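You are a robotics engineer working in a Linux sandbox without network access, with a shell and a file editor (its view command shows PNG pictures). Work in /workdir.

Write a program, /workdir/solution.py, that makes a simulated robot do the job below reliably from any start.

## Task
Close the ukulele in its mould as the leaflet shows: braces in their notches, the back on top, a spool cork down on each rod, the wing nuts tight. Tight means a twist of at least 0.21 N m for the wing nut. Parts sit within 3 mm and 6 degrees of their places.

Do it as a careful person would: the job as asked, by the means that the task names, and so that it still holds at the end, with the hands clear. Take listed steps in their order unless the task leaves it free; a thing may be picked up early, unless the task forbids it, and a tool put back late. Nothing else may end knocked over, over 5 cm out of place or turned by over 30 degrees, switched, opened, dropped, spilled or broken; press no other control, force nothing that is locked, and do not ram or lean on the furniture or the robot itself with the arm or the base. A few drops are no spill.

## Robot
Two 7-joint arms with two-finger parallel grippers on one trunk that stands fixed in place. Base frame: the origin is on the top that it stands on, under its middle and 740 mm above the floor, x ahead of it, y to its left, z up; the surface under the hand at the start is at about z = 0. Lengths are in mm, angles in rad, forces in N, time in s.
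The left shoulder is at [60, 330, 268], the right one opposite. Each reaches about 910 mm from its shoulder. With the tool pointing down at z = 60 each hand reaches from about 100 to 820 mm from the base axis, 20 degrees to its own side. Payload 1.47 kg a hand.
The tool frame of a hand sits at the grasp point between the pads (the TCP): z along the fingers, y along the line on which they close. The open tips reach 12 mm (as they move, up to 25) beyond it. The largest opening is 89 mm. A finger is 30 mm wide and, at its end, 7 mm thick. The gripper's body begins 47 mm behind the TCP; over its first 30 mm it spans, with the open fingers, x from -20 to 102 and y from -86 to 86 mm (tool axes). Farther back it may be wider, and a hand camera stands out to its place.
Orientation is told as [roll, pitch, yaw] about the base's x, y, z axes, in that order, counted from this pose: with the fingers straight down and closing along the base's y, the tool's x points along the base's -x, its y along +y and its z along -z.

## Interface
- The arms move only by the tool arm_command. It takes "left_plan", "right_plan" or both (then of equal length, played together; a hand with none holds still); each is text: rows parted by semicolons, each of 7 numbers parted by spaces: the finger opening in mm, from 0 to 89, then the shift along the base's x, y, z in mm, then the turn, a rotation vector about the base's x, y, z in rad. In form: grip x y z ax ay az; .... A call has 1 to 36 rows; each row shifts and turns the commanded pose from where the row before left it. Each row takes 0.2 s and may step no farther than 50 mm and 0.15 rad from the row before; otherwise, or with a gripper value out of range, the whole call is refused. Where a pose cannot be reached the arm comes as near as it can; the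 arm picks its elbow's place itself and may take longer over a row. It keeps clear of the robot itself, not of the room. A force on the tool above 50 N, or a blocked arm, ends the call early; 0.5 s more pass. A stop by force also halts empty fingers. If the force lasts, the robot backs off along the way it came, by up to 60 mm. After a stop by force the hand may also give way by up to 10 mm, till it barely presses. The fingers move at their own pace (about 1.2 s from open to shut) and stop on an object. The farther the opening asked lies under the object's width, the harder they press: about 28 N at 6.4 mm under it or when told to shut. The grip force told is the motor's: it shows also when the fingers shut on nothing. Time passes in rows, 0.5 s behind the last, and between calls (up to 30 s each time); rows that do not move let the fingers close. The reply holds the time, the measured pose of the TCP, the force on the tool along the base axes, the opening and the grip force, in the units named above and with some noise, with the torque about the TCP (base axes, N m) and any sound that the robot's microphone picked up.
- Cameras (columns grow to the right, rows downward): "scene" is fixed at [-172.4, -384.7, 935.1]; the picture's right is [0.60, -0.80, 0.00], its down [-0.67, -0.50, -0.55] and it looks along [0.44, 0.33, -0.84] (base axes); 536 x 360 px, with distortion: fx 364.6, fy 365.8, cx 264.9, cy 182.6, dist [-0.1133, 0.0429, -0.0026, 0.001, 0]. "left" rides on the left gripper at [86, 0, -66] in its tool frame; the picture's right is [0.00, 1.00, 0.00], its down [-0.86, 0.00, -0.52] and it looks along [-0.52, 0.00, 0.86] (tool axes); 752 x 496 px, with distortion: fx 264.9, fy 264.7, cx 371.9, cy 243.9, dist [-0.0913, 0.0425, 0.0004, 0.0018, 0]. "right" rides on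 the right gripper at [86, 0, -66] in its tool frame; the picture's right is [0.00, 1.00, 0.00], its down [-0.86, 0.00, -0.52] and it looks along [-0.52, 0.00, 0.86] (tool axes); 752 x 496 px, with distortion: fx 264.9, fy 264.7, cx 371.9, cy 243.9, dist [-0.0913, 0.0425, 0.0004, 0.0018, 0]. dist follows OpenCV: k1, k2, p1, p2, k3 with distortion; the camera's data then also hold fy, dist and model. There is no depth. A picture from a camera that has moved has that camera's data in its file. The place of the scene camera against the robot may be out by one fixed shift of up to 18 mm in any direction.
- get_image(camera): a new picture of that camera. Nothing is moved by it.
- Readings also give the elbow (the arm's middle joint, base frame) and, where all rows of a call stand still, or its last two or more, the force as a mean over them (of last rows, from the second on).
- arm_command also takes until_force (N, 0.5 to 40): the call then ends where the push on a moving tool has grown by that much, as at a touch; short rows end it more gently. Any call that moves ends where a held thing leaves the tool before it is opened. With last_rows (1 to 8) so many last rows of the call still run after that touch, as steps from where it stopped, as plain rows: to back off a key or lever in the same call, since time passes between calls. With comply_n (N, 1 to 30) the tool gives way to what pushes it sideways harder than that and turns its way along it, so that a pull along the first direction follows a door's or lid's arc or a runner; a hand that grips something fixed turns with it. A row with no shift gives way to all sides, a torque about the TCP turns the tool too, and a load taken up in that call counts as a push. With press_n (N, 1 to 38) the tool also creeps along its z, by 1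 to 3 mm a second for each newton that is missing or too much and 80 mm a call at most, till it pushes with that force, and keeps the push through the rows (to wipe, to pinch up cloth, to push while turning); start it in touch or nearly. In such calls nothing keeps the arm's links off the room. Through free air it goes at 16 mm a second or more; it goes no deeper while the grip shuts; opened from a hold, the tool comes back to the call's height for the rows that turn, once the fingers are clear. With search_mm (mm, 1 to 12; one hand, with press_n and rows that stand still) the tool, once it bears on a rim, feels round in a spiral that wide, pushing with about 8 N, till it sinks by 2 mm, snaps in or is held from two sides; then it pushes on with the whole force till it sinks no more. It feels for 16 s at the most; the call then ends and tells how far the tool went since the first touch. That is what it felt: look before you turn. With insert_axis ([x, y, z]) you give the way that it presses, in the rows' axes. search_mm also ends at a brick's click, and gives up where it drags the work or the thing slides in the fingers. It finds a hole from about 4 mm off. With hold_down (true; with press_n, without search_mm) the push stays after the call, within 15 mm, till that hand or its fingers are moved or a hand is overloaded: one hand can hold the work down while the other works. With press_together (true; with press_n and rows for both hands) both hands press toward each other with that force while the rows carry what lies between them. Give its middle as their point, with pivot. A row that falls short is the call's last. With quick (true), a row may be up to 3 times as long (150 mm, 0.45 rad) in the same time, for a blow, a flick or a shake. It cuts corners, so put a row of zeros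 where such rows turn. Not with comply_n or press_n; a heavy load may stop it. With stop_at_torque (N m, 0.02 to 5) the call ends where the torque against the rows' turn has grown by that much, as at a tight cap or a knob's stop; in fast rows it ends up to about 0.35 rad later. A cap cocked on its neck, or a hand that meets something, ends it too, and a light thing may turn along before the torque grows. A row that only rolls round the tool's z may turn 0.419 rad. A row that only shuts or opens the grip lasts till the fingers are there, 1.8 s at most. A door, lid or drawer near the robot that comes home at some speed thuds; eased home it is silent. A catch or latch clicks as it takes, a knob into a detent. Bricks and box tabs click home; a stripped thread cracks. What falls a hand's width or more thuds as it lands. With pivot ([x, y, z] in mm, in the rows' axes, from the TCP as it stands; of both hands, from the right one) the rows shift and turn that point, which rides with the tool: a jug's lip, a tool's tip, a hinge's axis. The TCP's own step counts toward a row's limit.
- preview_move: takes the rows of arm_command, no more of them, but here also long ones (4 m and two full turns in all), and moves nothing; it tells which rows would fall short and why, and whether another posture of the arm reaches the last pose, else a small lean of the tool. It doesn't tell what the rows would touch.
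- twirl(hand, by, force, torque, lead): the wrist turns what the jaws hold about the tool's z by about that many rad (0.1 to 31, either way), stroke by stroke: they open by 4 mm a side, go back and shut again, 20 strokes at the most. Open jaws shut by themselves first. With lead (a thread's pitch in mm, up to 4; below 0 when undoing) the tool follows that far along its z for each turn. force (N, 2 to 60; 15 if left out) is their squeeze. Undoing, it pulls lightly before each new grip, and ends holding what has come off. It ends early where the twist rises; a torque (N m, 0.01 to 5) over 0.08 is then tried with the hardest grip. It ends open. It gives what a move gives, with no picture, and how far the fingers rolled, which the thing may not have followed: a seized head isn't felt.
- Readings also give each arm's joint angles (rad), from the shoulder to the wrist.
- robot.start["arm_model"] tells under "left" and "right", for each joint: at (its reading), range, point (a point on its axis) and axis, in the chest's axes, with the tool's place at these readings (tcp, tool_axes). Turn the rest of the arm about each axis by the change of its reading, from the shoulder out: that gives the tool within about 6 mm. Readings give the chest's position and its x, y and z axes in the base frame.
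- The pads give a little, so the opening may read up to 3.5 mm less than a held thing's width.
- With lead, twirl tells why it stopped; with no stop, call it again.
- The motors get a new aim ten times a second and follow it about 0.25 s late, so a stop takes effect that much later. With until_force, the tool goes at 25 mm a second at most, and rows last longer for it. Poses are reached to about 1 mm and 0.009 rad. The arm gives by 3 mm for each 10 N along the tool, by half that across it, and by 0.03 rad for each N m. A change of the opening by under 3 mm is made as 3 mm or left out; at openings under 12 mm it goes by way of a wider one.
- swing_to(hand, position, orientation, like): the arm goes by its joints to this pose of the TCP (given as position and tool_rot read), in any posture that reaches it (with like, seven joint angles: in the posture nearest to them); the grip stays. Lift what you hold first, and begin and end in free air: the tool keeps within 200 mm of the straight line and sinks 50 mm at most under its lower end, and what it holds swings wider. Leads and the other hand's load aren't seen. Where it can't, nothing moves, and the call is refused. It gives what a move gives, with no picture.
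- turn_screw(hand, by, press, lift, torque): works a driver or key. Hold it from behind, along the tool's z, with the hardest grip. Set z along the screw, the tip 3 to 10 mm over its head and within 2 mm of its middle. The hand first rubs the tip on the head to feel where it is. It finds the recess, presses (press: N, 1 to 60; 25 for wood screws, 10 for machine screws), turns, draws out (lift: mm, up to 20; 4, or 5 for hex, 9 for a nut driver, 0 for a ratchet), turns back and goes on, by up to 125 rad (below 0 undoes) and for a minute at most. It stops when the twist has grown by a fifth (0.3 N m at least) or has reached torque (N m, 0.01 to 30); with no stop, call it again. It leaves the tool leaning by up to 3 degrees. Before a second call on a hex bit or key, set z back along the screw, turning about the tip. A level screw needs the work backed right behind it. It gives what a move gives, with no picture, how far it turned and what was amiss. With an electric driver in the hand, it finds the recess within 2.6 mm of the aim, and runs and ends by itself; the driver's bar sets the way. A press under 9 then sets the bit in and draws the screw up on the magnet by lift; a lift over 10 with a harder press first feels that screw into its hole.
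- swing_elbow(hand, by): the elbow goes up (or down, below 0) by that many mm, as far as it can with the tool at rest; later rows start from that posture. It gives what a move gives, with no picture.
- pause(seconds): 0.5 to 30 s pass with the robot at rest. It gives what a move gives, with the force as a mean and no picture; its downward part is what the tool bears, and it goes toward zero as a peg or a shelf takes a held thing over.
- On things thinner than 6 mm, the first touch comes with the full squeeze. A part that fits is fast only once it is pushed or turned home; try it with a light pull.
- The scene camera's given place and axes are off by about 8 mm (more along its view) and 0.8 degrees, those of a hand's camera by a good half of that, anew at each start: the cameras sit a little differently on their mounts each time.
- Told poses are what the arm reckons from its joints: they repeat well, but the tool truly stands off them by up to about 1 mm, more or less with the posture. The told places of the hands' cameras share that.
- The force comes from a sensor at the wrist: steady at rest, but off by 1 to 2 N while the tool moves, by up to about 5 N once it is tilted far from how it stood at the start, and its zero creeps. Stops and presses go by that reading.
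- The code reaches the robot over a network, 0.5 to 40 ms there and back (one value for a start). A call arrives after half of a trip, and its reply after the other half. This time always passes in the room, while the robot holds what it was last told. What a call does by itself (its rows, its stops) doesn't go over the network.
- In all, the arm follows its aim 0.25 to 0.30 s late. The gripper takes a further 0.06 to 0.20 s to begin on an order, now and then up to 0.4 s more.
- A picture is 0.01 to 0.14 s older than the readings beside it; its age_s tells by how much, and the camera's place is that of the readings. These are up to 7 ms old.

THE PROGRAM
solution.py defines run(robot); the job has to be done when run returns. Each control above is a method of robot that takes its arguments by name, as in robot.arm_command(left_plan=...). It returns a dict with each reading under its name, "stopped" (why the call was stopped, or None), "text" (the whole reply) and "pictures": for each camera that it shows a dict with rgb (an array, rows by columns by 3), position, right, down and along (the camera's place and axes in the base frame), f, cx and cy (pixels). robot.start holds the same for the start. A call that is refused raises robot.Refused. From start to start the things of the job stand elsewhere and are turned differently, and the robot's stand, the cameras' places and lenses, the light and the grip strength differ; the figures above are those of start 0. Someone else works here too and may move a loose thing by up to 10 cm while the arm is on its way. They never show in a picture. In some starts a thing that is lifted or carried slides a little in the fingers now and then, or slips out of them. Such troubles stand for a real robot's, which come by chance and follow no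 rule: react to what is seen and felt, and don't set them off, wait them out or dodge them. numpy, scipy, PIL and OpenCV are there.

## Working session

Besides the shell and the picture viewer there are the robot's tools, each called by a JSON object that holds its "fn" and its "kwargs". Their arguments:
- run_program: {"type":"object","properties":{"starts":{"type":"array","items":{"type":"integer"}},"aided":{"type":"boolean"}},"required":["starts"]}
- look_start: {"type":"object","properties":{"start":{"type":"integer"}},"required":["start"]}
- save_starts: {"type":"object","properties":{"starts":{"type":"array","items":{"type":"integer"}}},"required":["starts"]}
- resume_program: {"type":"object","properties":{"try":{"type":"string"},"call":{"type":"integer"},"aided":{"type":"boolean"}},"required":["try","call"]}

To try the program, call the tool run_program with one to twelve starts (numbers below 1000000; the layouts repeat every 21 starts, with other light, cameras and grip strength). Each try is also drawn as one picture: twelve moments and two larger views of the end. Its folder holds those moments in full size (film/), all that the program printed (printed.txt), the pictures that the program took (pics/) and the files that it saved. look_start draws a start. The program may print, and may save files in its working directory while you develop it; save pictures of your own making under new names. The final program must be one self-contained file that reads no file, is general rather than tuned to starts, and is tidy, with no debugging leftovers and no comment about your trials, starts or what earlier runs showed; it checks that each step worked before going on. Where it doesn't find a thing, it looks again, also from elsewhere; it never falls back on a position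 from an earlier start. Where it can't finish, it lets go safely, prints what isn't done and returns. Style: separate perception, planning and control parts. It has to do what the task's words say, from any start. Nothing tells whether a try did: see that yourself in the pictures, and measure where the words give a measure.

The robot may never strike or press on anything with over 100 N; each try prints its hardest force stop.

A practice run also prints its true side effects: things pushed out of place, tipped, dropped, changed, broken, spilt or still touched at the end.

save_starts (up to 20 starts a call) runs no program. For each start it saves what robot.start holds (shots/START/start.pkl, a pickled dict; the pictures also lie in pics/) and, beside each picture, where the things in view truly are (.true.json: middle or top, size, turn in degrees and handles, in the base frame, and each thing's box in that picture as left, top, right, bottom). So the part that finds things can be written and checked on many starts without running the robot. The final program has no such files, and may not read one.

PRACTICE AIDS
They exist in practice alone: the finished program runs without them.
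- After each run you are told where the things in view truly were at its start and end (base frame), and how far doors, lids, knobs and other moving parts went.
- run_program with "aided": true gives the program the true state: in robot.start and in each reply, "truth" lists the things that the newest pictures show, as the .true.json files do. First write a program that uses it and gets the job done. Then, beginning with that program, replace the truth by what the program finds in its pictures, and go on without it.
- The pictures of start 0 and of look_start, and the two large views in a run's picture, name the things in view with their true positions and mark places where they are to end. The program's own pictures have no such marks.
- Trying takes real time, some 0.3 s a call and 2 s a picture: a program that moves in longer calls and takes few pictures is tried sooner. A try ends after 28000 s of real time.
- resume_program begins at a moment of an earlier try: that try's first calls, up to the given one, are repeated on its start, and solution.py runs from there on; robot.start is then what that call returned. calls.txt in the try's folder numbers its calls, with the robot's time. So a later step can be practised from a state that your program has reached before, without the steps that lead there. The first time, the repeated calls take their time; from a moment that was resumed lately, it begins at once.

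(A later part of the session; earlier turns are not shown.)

```bash
cd /workdir && sed -n 75,202p src/40_picture.py; cat dev/cl.py
```

```text
        """The same picture with nothing counted as hidden."""
        bare = copy.copy(self)
        bare.clear = np.ones_like(self.clear)
        return bare

    def sample(self, image, pixels, outside=cv2.BORDER_REPLICATE):
        pixels = np.asarray(pixels, np.float32)
        values = cv2.remap(image, pixels if pixels.ndim == 3 else pixels[None], None, cv2.INTER_LINEAR,
                           borderMode=outside)
        return values if pixels.ndim == 3 else values[0]

    def colours(self, pixels):
        return self.sample(self.log, pixels) / np.float32(4096)

    def shows(self, pixels):
        return self.sample(self.clear, pixels, cv2.BORDER_CONSTANT) > 0

    def likeness(self, colour, points):
        """How well the picture fits a colour at some points, and whether it shows them."""
        pixels = self.project(points)
        seen = self.shows(pixels)
        return (likeness_to(colour, self.colours(pixels)) * seen).astype(np.float32), seen


def likeness_to(colour, log, softness=(0.16, 0.04, 0.16)):
    red, green, blue = np.moveaxis(log, -1, 0)
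    likeness = 1.0
    for value, (low, high), soft in zip((red - blue, green - (red + blue) / 2, green), colour, softness):
        likeness = likeness * np.clip(0.5 + np.minimum(value - low, high - value) / soft, 0, 1)
    return likeness


def paint(image, pixels, value):
    """Fills the convex hull of some pixels."""
    cv2.fillConvexPoly(image, cv2.convexHull(np.rint(pixels * 16).astype(np.int32)), value, shift=4)


def within(hull, pixels):
    """Whether pixels lie in a convex polygon."""
    sides, offsets = np.roll(hull, -1, 0) - hull, pixels[:, None] - hull
    return (sides[:, 0] * offsets[..., 1] - sides[:, 1] * offsets[..., 0] >= 0).all(1)


def edge_points(shape, picture, T, spacing=2.5):
    """Points on the edges that a shape shows, at pose T in the camera's frame.

    Gives their places on the shape, their pixels, the outward directions there, and their tints."""
    def pixels_of(points):
        return picture.pixels(carry(T, points))

    rings = []
    for solid in shape.solids + shape.covers:
        points = carry(T, solid)
        flat = 100 * points[:, :2] / np.maximum(points[:, 2:], 1.0)
        rings.append(solid[cv2.convexHull(flat.astype(np.float32), returnPoints=False)[:, 0]])
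    up = (picture.pose @ T)[2, :3]
    lines = [(line, tint) for line, tint in shape.lines if unit(np.cross(np.roll(line, -1, 0), line).sum(0)) @ up > 0.7]
    found = []
    for i, (ring, tint) in enumerate([(ring, shape.tint) for ring in rings[:len(shape.solids)]] + lines):
        ring = np.vstack([ring, ring[:1]])
        run = np.r_[0, np.cumsum(norm(np.diff(pixels_of(ring), axis=0)) + 1e-6)]
        at = np.linspace(0, run[-1], int(np.clip(run[-1] / spacing, 8, 200)), endpoint=False) + 0.5
        points, before, after = (np.stack([np.interp(at + d, run, ring[:, k], period=run[-1]) for k in range(3)], -1)
                                 for d in (0, -1, 1))
        pixels, along = pixels_of(points), unit(pixels_of(after) - pixels_of(before))
        outward = along[:, ::-1] * (1, -1)
        keep = picture.shows(pixels)
        for j, other in enumerate(rings):
            if i < len(shape.solids) and j != i:
                keep &= ~within(pixels_of(other), pixels + outward)
        found.append((points[keep], pixels[keep], outward[keep], np.tile(tint, (keep.sum(), 1))))
    return [np.concatenate(column) for column in zip(*found)]


def edge_offsets(picture, pixels, outward, tints, reach):
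    """How far outward of each pixel the tint falls off, and how steeply."""
    steps = np.arange(-reach - 2, reach + 2.1, 0.5)
    line = pixels[:, None] + outward[:, None] * steps[:, None]
    along = (outward[:, ::-1] * (1, -1))[:, None]
    profile = sum(dot(picture.colours(line + k * along), tints[:, None]) for k in (-1, 0, 1)) / 3
    fall = -2 * gaussian_filter1d(profile, 1.2, order=1, mode='nearest')
    inner = fall[:, 1:-1]
    peaks = (inner >= fall[:, :-2]) & (inner > fall[:, 2:]) & picture.shows(line)[:, 1:-1] & (abs(steps[1:-1]) <= reach)
    merit = peaks * np.sqrt(inner.clip(0)) / (1 + (steps[1:-1] / reach) ** 2)
    rows, best = np.arange(len(pixels)), merit.argmax(1) + 1
    a, b, c = fall[rows, best - 1], fall[rows, best], fall[rows, best + 1]
    return steps[best] + 0.25 * (c - a) / np.maximum(2 * b - a - c, 1e-6), b * (merit.max(1) > 0)


def agreement(shape, picture, T):
    """The share of a shape's edges, at pose T, that the picture bears out; 0 if it shows too few."""
    _, pixels, outward, tints = edge_points(shape, picture, inverse(picture.pose) @ T)
    if len(pixels) < 12:
        return 0.0
    offset, steepness = edge_offsets(picture, pixels, outward, tints, 2)
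    return float(np.mean(np.clip(steepness / 0.08, 0, 1) * np.clip(1.75 - abs(offset), 0, 1)))


def fit(shape, pictures, locate, spread, reaches, start=None):
    """Finds the values for which the shape's edges lie on those in the pictures.

    locate(values, picture) is the shape's pose in that camera's frame; the values are expected
    around zero with the given spread. Blur may move all edges a little outward or inward."""
    spread = np.array(spread, float)
    values = np.zeros(len(spread)) if start is None else start
    for reach in reaches:
        slopes, misses, weights = [], [], []
        for picture in pictures:
            points, pixels, outward, tints = edge_points(shape, picture, locate(values, picture))
            if len(points) < 4:
                continue
            offset, steepness = edge_offsets(picture, pixels, outward, tints, reach)
            moved = [picture.pixels(carry(locate(values + step, picture), points)) for step in np.diag(spread) / 100]
            slopes.append(np.c_[100 * dot(np.array(moved) - pixels, outward).T, np.full(len(points), 0.3)])
            misses.append(offset)
            weights.append(np.clip((steepness - 0.02) / 0.08, 0, 1))
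        if not slopes:
            break
        J, miss, weight = np.vstack(slopes), np.concatenate(misses), np.concatenate(weights)
        step = np.zeros(len(spread) + 1)
        for _ in range(5):
            w = 2 * weight / (1 + ((miss - J @ step) / (0.4 * reach)) ** 2) ** 2
            step = np.linalg.solve(J.T @ (J * w[:, None]) + np.eye(len(step)),
                                   J.T @ (w * miss) - np.r_[values / spread, 0])
        values = values + step[:-1] * spread
    return values


"""close-up records of a run: recs(run) -> list of dicts with picture, note, truth"""
import sys; sys.path.insert(0,'dev')
from sv import *
def part_of(t): return t and S.Part(KINDS[t[0]],t[1],t[2],t[3])
def recs(run,tags=None):
    d='/workdir/runs/'+run; L=pickle.load(open(d+'/log.pkl','rb'))
    cache=d+'/sums.pkl'
    if os.path.exists(cache): files=pickle.load(open(cache,'rb'))
    else:
        files={int(cv2.imread(f).sum()):f for f in glob.glob(d+'/pics/*.png')}; pickle.dump(files,open(cache,'wb'))
    snaps=[l[1]['snap'] for l in L if l[0]=='note' and l[1].get('tag')=='snap']; st=snaps[0]['start']
    cams={h:camera_of(S,v) for h,v in snaps[0]['hands'].items()}
    arms={h:S.Arm(st['arm_model'][h],S.pose((0,0,268)),h=='left') for h in cams}
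    last={}; note=None; snap=None; move=None; out=[]
    for i,(name,kw,r,t) in enumerate(L):
        if name=='note':
            if kw['tag']=='snap': snap=kw['snap']
            elif kw['tag']=='move': move=kw
            elif kw['tag']!='print': note=kw
            continue
        last.update({k:v for k,v in r.items() if k not in('pictures','truth')})
        if name=='get_image' and note and (tags is None or note['tag'] in tags):
            out.append(Rec(i=i,L=L,cam=kw['camera'],data=r['pictures'][kw['camera']],note=note,last=dict(last),truth=r.get('truth'),snap=snap,move=move,files=files,cams=cams,arms=arms,run=run))
    return out
def recal(run,R):
    """gives the records a calibration by the present code"""
    f=f'/workdir/runs/{run}/cal.pkl'
    if not os.path.exists(f):
        V=[r for r in recs(run,['view']) if r.snap is None]; out={}
        for h in('left','right'):
            c=V[0].cams[h]; c.mount=S.CAMERA_IN_TOOL.copy(); c.frame=np.eye(4); m=S.calibrate(c,[r.pic() for r in V if r.cam==h],R[-1].snap['mould']); out[h]=c.mount,m
        pickle.dump(out,open(f,'wb'))
    out=pickle.load(open(f,'rb'))
    for r in R: r.cams[r.cam].mount=out[r.cam][0]; r.cams[r.cam].frame=S.shift(z=-out[r.cam][1][2,3]); r.mould=r.cams[r.cam].frame@out[r.cam][1]; r.pose=r.cams[r.cam].frame@toolpose(S,r.last,r.cam)
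    print(run,{h:(S.place(m).round(2).tolist(),round(S.heading(m),4)) for h,(c,m) in out.items()}); return R
class Rec:
    def __init__(s,**k): s.__dict__.update(k); s.held=part_of(s.note['held']); s.part=part_of(s.note['part']); s.pose=s.note['pose']; s.goal=s.note['goal']; s.tag=s.note['tag']; s.t=s.last['time']
    def pic(s):
        s.data['rgb']=cv2.imread(s.files[s.data['sum']])[...,::-1].copy(); b=[S.CAMERA_POST]
        for h in s.arms:
            m,T=s.arms[h].balls(np.array(s.last[h+'_joint angles'])); B=np.c_[m,S.ARM_BALLS[:,4]]
            b+=[B[s.arms[h].ball_links<5]] if h==s.cam else [B,S.carry_balls(T,S.tool_balls(s.last[h+'_opening']))]
        p=S.Picture(s.data,s.cams[s.cam],toolpose(S,s.last,s.cam),s.last[s.cam+'_opening'],np.vstack(b)); p.s=dict(data=dict(s.data)); del s.data['rgb']; return p
    def after(s,pred):
        for name,kw,r,t in s.L[s.i+1:]:
            if name=='note' and kw['tag']=='snap': return
            if pred(name,kw,r): yield name,kw,r
def sheet(ims,cols,out):
    h=max(i.shape[0] for i in ims); w=max(i.shape[1] for i in ims); ims=[cv2.copyMakeBorder(i,0,h-i.shape[0],0,w-i.shape[1],0) for i in ims]
    while len(ims)%cols: ims.append(np.zeros_like(ims[0]))
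    cv2.imwrite(out,np.vstack([np.hstack(ims[k:k+cols]) for k in range(0,len(ims),cols)]))
```

```bash
cd /workdir && wc -l src/*.py && cat dev/mk.sh
```

```text
   128 src/10_head.py
   129 src/20_robot.py
   153 src/30_things.py
    17 src/35_grid.py
   202 src/40_picture.py
   226 src/50_find.py
    44 src/52_check.py
   111 src/55_bench.py
   137 src/60_space.py
    45 src/62_views.py
   145 src/64_grasps.py
   281 src/66_moves.py
   139 src/70_hand.py
   253 src/75_rig.py
   285 src/77_handling.py
   128 src/80_job.py
  2423 total
#!/bin/sh
# usage: mk.sh [extra.py]
cat src/*.py $1 dev/am2.py dev/rec.py > solution.py; python3 -m py_compile solution.py
```

```bash
cd /workdir && cat src/10_head.py src/20_robot.py src/30_things.py
```

```text
"""Close the ukulele in its mould: braces, back, clamp spools, wing nuts.

Lengths are in mm and angles in rad. A pose is a 4 x 4 matrix in the robot's base frame.
The file has five parts: geometry, models, perception, planning and control.
"""
import copy
import functools
import itertools
import math
from dataclasses import dataclass, field, replace

import cv2
import numpy as np
from scipy.interpolate import CubicSpline
from scipy.ndimage import gaussian_filter1d
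from scipy.sparse.csgraph import dijkstra
from scipy.spatial.transform import Rotation

# ======================================================================================
# Geometry
# ======================================================================================

X, Y, Z = np.eye(3)
POINTING_DOWN = np.diag([-1.0, 1.0, -1.0, 1.0])


def dot(a, b):
    return (a * b).sum(-1)


def norm(v):
    return np.linalg.norm(v, axis=-1)


def unit(v):
    return v / np.maximum(norm(v), 1e-9)[..., None]


def wrap(angle, period=2 * math.pi):
    return (angle + period / 2) % period - period / 2


def spin(axis, angle):
    """Rotation matrices about one unit axis, for an array of angles."""
    x, y, z = axis
    k = np.array([[0, -z, y], [z, 0, -x], [-y, x, 0.0]])
    angle = np.asarray(angle, float)[..., None, None]
    return np.eye(3) + np.sin(angle) * k + (1 - np.cos(angle)) * (k @ k)


def rotate(R, v):
    return (R @ np.asarray(v, float)[..., None])[..., 0]


def transposed(R):
    return np.swapaxes(R, -1, -2)


def angle_about(axis, a, b):
    """The turn about the axis that brings a toward b."""
    return np.arctan2(dot(np.cross(a, b), axis), dot(a, b) - dot(a, axis) * dot(b, axis))


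def triad(a, b):
    """Axes with the first one along a and the second one toward b."""
    a, c = unit(a), unit(np.cross(a, b))
    return np.stack([a, np.cross(c, a), c], -1)


def pose(position=(0, 0, 0), R=np.eye(3)):
    T = np.eye(4)
    T[:3, :3], T[:3, 3] = R, position
    return T


def shift(x=0.0, y=0.0, z=0.0):
    return pose((x, y, z))


def turn(axis, angle):
    return pose(R=spin(axis, angle))


def twist(values):
    """The pose for a shift and a rotation vector."""
    return pose(values[:3], cv2.Rodrigues(np.array(values[3:], float))[0])


def inverse(T):
    return pose(-T[:3, :3].T @ T[:3, 3], T[:3, :3].T)


def carry(T, points):
    return np.asarray(points, float) @ T[:3, :3].T + T[:3, 3]


def place(T):
    return T[:3, 3]


def heading(T):
    return math.atan2(T[1, 0], T[0, 0])


def difference(A, B):
    """The shift and the rotation vector, in base axes, that lead from pose A to pose B."""
    return place(B) - place(A), Rotation.from_matrix(B[:3, :3] @ A[:3, :3].T).as_rotvec()


def is_like(A, B, distance, angle):
    offset, rotation = difference(A, B)
    return norm(offset) < distance and norm(rotation) < angle


def tool_pose(position, yaw=0.0, pitch=0.0, roll=0.0):
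    """The tool pointing down, then rolled, pitched (camera upward) and turned."""
    return pose(position) @ turn(Z, yaw) @ turn(Y, pitch) @ turn(X, roll) @ POINTING_DOWN


def circle(radius, z=0.0, count=24):
    a = np.arange(count) * 2 * math.pi / count
    return np.stack([radius * np.cos(a), radius * np.sin(a), np.full(count, float(z))], -1)


def corners(xs, ys, zs):
    return np.array(list(itertools.product(xs, ys, zs)), float)


# ======================================================================================
# Models: the robot
# ======================================================================================

# Balls that cover the right arm with all joints at zero: link, place from the shoulder, radius.
ARM_BALLS = np.array([
    (0, 0, 0, -250, 62), (0, 0, 0, -205, 56), (0, 0, 0, -160, 52), (0, 0, 0, -110, 52),
    (1, 0, 0, -55, 52), (1, 0, 0, 0, 55), (1, 0, 45, 0, 52),
    (2, 0, 85, 0, 50), (2, 0, 85, 55, 45), (2, 0, 60, 105, 45), (2, 0, 10, 145, 48),
    (3, 0, 0, 200, 48), (3, 20, 0, 250, 48), (3, 52, 0, 293, 50), (3, 52, -40, 293, 48),
    (4, 52, -75, 293, 45), (4, 15, -75, 340, 42), (4, -20, -45, 385, 42), (4, -25, 0, 425, 45),
    (5, -25, 0, 480, 42), (5, -25, -20, 530, 42), (5, -25, -55, 580, 36), (5, -25, -60, 635, 40),
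    (6, -25, 0, 635, 42), (6, -65, 0, 635, 42), (6, -101, 0, 635, 44), (6, -101, 0, 690, 40)], float)
FIXED_BALLS = 6
CAMERA_POST = np.array([(0, 0, z, 48) for z in range(20, 120, 30)]
                       + [(0, 0, z, 36) for z in range(140, 900, 35)], float)
CAMERA_BOOM = np.array([(x, 0, z, 110) for x in (-130, -270) for z in range(400, 900, 140)], float)  # room kept for it
FOOT_GUARD = np.array([(15, 0, z, 65 if z < 90 else 50) for z in (0, 30, 60, 115, 150, 185)], float)
CAMERA_IN_TOOL = shift(86.4, 0, -66.2) @ turn(Y, -0.543) @ turn(Z, math.pi / 2)
FULLY_OPEN = 88.0
BLADE = 6.0  # the balls up to this radius are those of the fingers' blades


def finger_reach(opening):
    """How far the finger tips stand beyond the TCP: they swing on parallel links."""
    return 12 + math.sqrt(55 ** 2 - (35.465 - (88.9 - opening) / 2) ** 2) - 42.04


def finger_box(opening, side):
    """The corners of one finger's blade in the tool frame."""
    tip, inner = finger_reach(opening), opening / 2
    return np.vstack([corners((-15, 15), (inner, inner + 7), (tip,)),
                      corners((-15, 15), (inner, inner + 12), (tip - 42,))]) * (1, side, 1)


@functools.lru_cache(200)
def tool_balls(opening):
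    """Balls (x, y, z, radius) that cover the gripper and its camera, in the tool frame."""
    tip, inner = finger_reach(opening), opening / 2
    half = [(x, inner + y, tip, 0) for x in (-15, -5, 5, 15) for y in (0, 7)]
    half += [(x, inner + r, tip - back, r) for x in (-11, 0, 11) for back, r in ((11, 4.5), (23, 5.5), (35, 6))]
    half += [(0, inner + 10, tip - 50, 17), (0, inner + 24, tip - 60, 12), (0, inner + 37, tip - 70, 12)]
    half += [(x, y, -57, 14) for x in (-15, 15) for y in (13, 38)]
    half += [(0, 24, -80, 33), (0, 18, -110, 38), (0, 8, -140, 41), (-44, 6, -92, 17), (-44, 6, -112, 17),
             (87, 8, -73, 20), (96, 8, -82, 20)]
    half = np.array(half, float)
    return np.vstack([half, half * (1, -1, 1, 1), [(0, 0, -175, 39), (58, 0, -108, 16)]])


OPEN_TOOL = tool_balls(FULLY_OPEN)
SWEPT_TOOL = np.vstack([tool_balls(80), tool_balls(0)])  # what the robot keeps out of the guard round an arm's foot


def carry_balls(T, balls):
    return np.c_[carry(T, balls[:, :3]), balls[:, 3]]


class Arm:
    """Forward and inverse kinematics of one arm, and the balls that cover it."""

    def __init__(self, model, chest, mirrored):
        self.limits = np.array(model['range'])
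        self.limits[5, 0] = 0.05  # the wrist is never flipped
        self.axes = unit(rotate(chest[:3, :3], model['axis']))
        self.points = carry(chest, model['point'])
        links = self.links(-np.array(model['at']))
        self.tool = links[7] @ chest @ pose(model['tcp'], np.array(model['tool_axes']).T)
        self.axes = rotate(links[1:, :3, :3], self.axes)
        self.points = rotate(links[1:, :3, :3], self.points) + links[1:, :3, 3]
        self.roll_sign = np.sign(self.axes[6] @ self.tool[:3, 2])
        self.ball_links = ARM_BALLS[:, 0].astype(int)
        self.ball_places = ARM_BALLS[:, 1:4] * (1, -1 if mirrored else 1, 1) + self.points[0]

    def links(self, q):
        """How the foot and the seven links are displaced at the joint angles q."""
        q = np.asarray(q, float)
        T = np.tile(np.eye(4), q.shape[:-1] + (8, 1, 1))
        for j in range(7):
            R = spin(self.axes[j], q[..., j])
            T[..., j + 1, :3, :3], T[..., j + 1, :3, 3] = R, self.points[j] - rotate(R, self.points[j])
            T[..., j + 1, :, :] = T[..., j, :, :] @ T[..., j + 1, :, :]
        return T

    def forward(self, q):
        return self.links(q)[..., 7, :, :] @ self.tool

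    def balls(self, q):
        """The middles of the arm's balls and the tool's pose at the joint angles q."""
        links = self.links(q)
        T = links[..., self.ball_links, :, :]
        return rotate(T[..., :3, :3], self.ball_places) + T[..., :3, 3], links[..., 7, :, :] @ self.tool

    def all_balls(self, q, on_tool):
        middles, T = self.balls(q)
        return np.vstack([np.c_[middles, ARM_BALLS[:, 4]], carry_balls(T, on_tool)])

    def postures(self, T, step=0.04, margin=0.13):
        """All joint angles that reach the pose T, in closed form for each angle of the last joint."""
        ax, pt = self.axes, self.points
        q7 = np.arange(self.limits[6, 0] + margin, self.limits[6, 1] - margin, step)
        last = T @ inverse(self.tool)
        R7 = last[:3, :3]
        R6 = R7 @ spin(ax[6], -q7)
        reach = carry(last, pt[6]) + R6 @ (pt[4] - pt[6]) - pt[0]
        upper, fore = pt[0] - pt[3], pt[4] - pt[3]
        bend = (upper @ upper + fore @ fore - dot(reach, reach)) / (2 * norm(upper) * norm(fore))
        found = []
        with np.errstate(invalid='ignore', divide='ignore'):
            q4 = (angle_about(ax[3], fore, upper) - np.arccos(bend) + 1.0) % (2 * math.pi) - 1.0
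            R4 = spin(ax[3], q4)
            reach0, forearm0, wrist, a = R4 @ fore - upper, R4 @ ax[4], R6 @ ax[5], unit(reach)
            along, slant = dot(unit(reach0), forearm0), dot(a, wrist)
            b = unit(wrist - slant[:, None] * a)
            across = -along * slant / np.sqrt(1 - slant ** 2)
            rest = np.sqrt(1 - along ** 2 - across ** 2)
            for side in (1, -1):
                forearm = along[:, None] * a + across[:, None] * b + side * rest[:, None] * np.cross(a, b)
                R3 = triad(reach, forearm) @ transposed(triad(reach0, forearm0))
                q5 = angle_about(ax[4], ax[5], rotate(transposed(R3 @ R4), wrist))
                q6 = angle_about(ax[5], ax[6], rotate(transposed(R3 @ R4 @ spin(ax[4], q5)), R7 @ ax[6]))
                for lean in (1, -1):
                    q2 = lean * np.arccos(np.clip(dot(R3 @ ax[2], ax[2]), -1, 1))
                    q1 = angle_about(ax[0], spin(ax[1], q2) @ ax[2], R3 @ ax[2])
                    q3 = angle_about(ax[2], ax[1], rotate(transposed(spin(ax[0], q1) @ spin(ax[1], q2)), R3 @ ax[1]))
                    found.append(np.stack([q1, q2, q3, q4, q5, q6, q7], -1))
            q = np.concatenate(found)
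            return q[((q > self.limits[:, 0] + margin) & (q < self.limits[:, 1] - margin)).all(1)]


# ======================================================================================
# Models: the mould and the parts
# ======================================================================================

# Weights on the logarithms of red, green and blue.
WARM = np.array([1.0, 0.0, -1.0])
YELLOW = np.array([-0.7, 2.8, -2.1])
OLIVE = np.array([-1.6, 4.0, -2.4])
RED = np.array([2.0, -2.0, 0.0])
BRIGHT = np.array([0.0, 1.0, 0.0])


@dataclass
class Shape:
    """What a thing shows: convex solids, and closed flat lines (clockwise from above), each with
    the tint in which its inside stands out. Covers are solids that only hide the others."""
    solids: list
    tint: np.ndarray
    lines: list = field(default_factory=list)
    covers: list = field(default_factory=list)


def fingers(opening):
    """The ends of the fingers in the tool frame, with the rest of them as covers."""
    end = np.vstack([corners((-15.7, 15.7), (0.7, 6.9), (-1.9, -18)), corners((-13.8, 13.8), (0.15,), (-1, -22))])
    rest = corners((-20, 20), (-4, 14), (-19, -40))
    end, rest = ([(solid + (0, opening / 2, finger_reach(opening))) * (1, side, 1) for side in (1, -1)]
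                 for solid in (end, rest))
    return Shape(end, -BRIGHT, covers=rest)


def body_line(outward, z):
    """The ukulele's outline, so far outside its lining; y points to the neck."""
    degrees = [0, 12, 22, 30, 38, 46, 54, 62, 70, 78, 88, 100, 112, 122, 132, 142, 154, 166, 180]
    radii = [116.8, 117.1, 115.6, 109.3, 95.7, 75.6, 59.7, 52.4, 49.2, 48.4, 50.1, 56.7, 72.0, 88.7, 102.7,
             112.7, 117.1, 117.1, 116.8]
    a = np.arange(-180, 180, 3.0)
    radius = CubicSpline(degrees, radii, bc_type='clamped')(abs(a))
    line = np.stack([radius * np.sin(np.radians(a)), radius * np.cos(np.radians(a)), np.full(len(a), z)], -1)
    return line + outward * np.cross(Z, unit(np.roll(line, -1, 0) - np.roll(line, 1, 0)))


def cylinder(radius, low, high):
    return np.vstack([circle(radius, low), circle(radius, high)])


def wing(side):
    profile = [(6.5, 1.8), (10.7, 3.3), (16.3, 10), (16.3, 15), (12.8, 16.8), (8.8, 15), (5.5, 8.5)]
    return np.array([(side * x, y, z) for x, z in profile for y in (-1.3, 1.3)])


BOARD_TOP, BODY_FLOOR, RIM, ROD_TIP = 14.0, 16.0, 69.5, 97.0
BOARD = corners((-112, 112), (-155, 155), (0, BOARD_TOP))
RODS = np.array([(72.3, 78.3), (-72.3, 78.3), (90.7, -55.3), (-90.7, -55.3), (0, -131.2)])
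MOULD_FITTINGS = ([(circle(8) + (*rod, 0), RIM) for rod in RODS] + [(circle(4) + (*rod, 0), ROD_TIP) for rod in RODS]
                  + [(np.array([(-18, a, 0), (-18, b, 0), (18, b, 0), (18, a, 0)]), RIM) for a, b in ((100, 116), (-116, -106))])
MOULD = Shape([BOARD], WARM,
              [(body_line(0, RIM), BRIGHT), (circle(22, 16)[::-1] + (0, 41, 0), -BRIGHT)],
              [np.vstack([body_line(3, BOARD_TOP), body_line(3, RIM)])])
LEAFLET_GROUND, LEAFLET_SLOPE = corners((112, 300), (-265, 265), (0,)), 1.9


@dataclass(eq=False)
class Kind:
    """A kind of part. Its colour is given against the mat's, as ranges of warmth, green and light.
    Its rests are the poses in which it can lie on a flat top, the upright one first, each with
    how much better it has to fit a picture than the others to be believed."""
    name: str
    shape: Shape
    colour: tuple
    rests: list
    doubts: tuple = (0,)
    count: int = 1

    @property
    def points(self):
        return np.vstack(self.shape.solids + self.shape.covers + [line for line, _ in self.shape.lines])

    @property
    def length(self):
        return np.ptp(self.points[:, 0])


def brace(name, length):
    face = np.array([(-1, -1), (-1, 1), (1, 1), (1, -1)]) * (length / 2, 1)
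    faces = [carry(turn(X, k * math.pi / 2), np.c_[face * (1, wide), np.full(4, high)])
             for k, (wide, high) in enumerate([(3.5, 6.5), (6.5, 3.5)] * 2)]
    shape = Shape([corners((-length / 2, length / 2), (-3.5, 3.5), (-6.5, 6.5))], OLIVE, [(f, BRIGHT) for f in faces])
    return Kind(name, shape, ((0.4, 0.9), (0.0, 0.13), (0.36, 2)),
                [shift(z=6.5), shift(z=3.5) @ turn(X, math.pi / 2)], (0, 0.03))


def nut_on_its_side(tilt, roll=0.0):
    T = turn(X, math.radians(tilt)) @ turn(Z, math.radians(roll)) @ shift(z=-8.5)
    return shift(z=-carry(T, cylinder(6.5, 0, 8.3))[:, 2].min()) @ T


HANDLE = corners((-11, 11), (-33.5, 16.5), (2.5, 27))
BRACES = [brace('long brace', 149), brace('middle brace', 113), brace('short brace', 87)]
BACK = Kind('back', Shape([], WARM, [(body_line(4, 2.5), RED)], [HANDLE]),
            ((0.6, 1.5), (-0.3, -0.06), (-1, 0.5)), [shift()])
SPOOL = Kind('spool', Shape([cylinder(19, -9, 9)], WARM, [(circle(3.6, 9)[::-1], -BRIGHT), (circle(3.6, -9), -BRIGHT)]),
             ((0.78, 1.4), (-0.05, 0.11), (-0.7, 0.7)),
             [shift(z=9), shift(z=18.5) @ turn(X, math.pi / 2)], (0, 0.1), 5)
NUT = Kind('wing nut', Shape([cylinder(6.5, 0, 8.3), wing(1), wing(-1)], (WARM + YELLOW) / 2),
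           ((0.55, 2), (0.11, 0.6), (-1, 2)),
           [shift()] + [nut_on_its_side(*angles) for angles in ((90, 0), (121, 0), (90, 19), (90, -19))],
           (0.03, 0, 0.02, 0.02, 0.02), 5)
UPRIGHT, LYING, TIPPED = range(3)  # a tipped nut rests on both wing tips; in its last two rests it has rolled onto one
BRACE_REST = Kind('brace rest', Shape([corners((-207.5, 207.5), (-13, 13), (0, 4))], WARM, [],
                                      [corners((-190, 190), (-10.5, 10.5), (4, 8))]),
                  ((0.7, 1.4), (-0.06, 0.1), (-0.3, 0.7)), [shift()])


@dataclass(eq=False)
class Part:
    """A part that was seen: where, in which of its rests, how surely (0 to 1), and whether from close by."""
    kind: Kind
    pose: np.ndarray
    rest: int = 0
    belief: float = 0.0
    examined: bool = False

    @property
    def points(self):
        return carry(self.pose, self.kind.points)

    @property
    def spot(self):
        """The frame on the top under it, with x along the part's own x."""
        return self.pose @ inverse(self.kind.rests[self.rest])


@dataclass(eq=False)
class Seat:
    """Where a part belongs, in the mould's frame; the turns that it may have there; and how far
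    above that place it begins to enter."""
    kind: Kind
    pose: np.ndarray
    yaws: np.ndarray
    entry: float
    part: Part = None
    done: bool = False


def seats_by_step():
    any_yaw = np.radians(range(0, 360, 30))
    return [[Seat(kind, shift(0, y, 63.5), np.radians((0, 180)), 13) for kind, y in zip(BRACES, (-59.7, 74.6, 21.6))],
            [Seat(BACK, shift(z=70.3), np.zeros(1), 27)],
            [Seat(SPOOL, shift(*rod, 82), any_yaw, 24) for rod in RODS],
            [Seat(NUT, shift(*rod, ROD_TIP), any_yaw, 0) for rod in RODS]]
```

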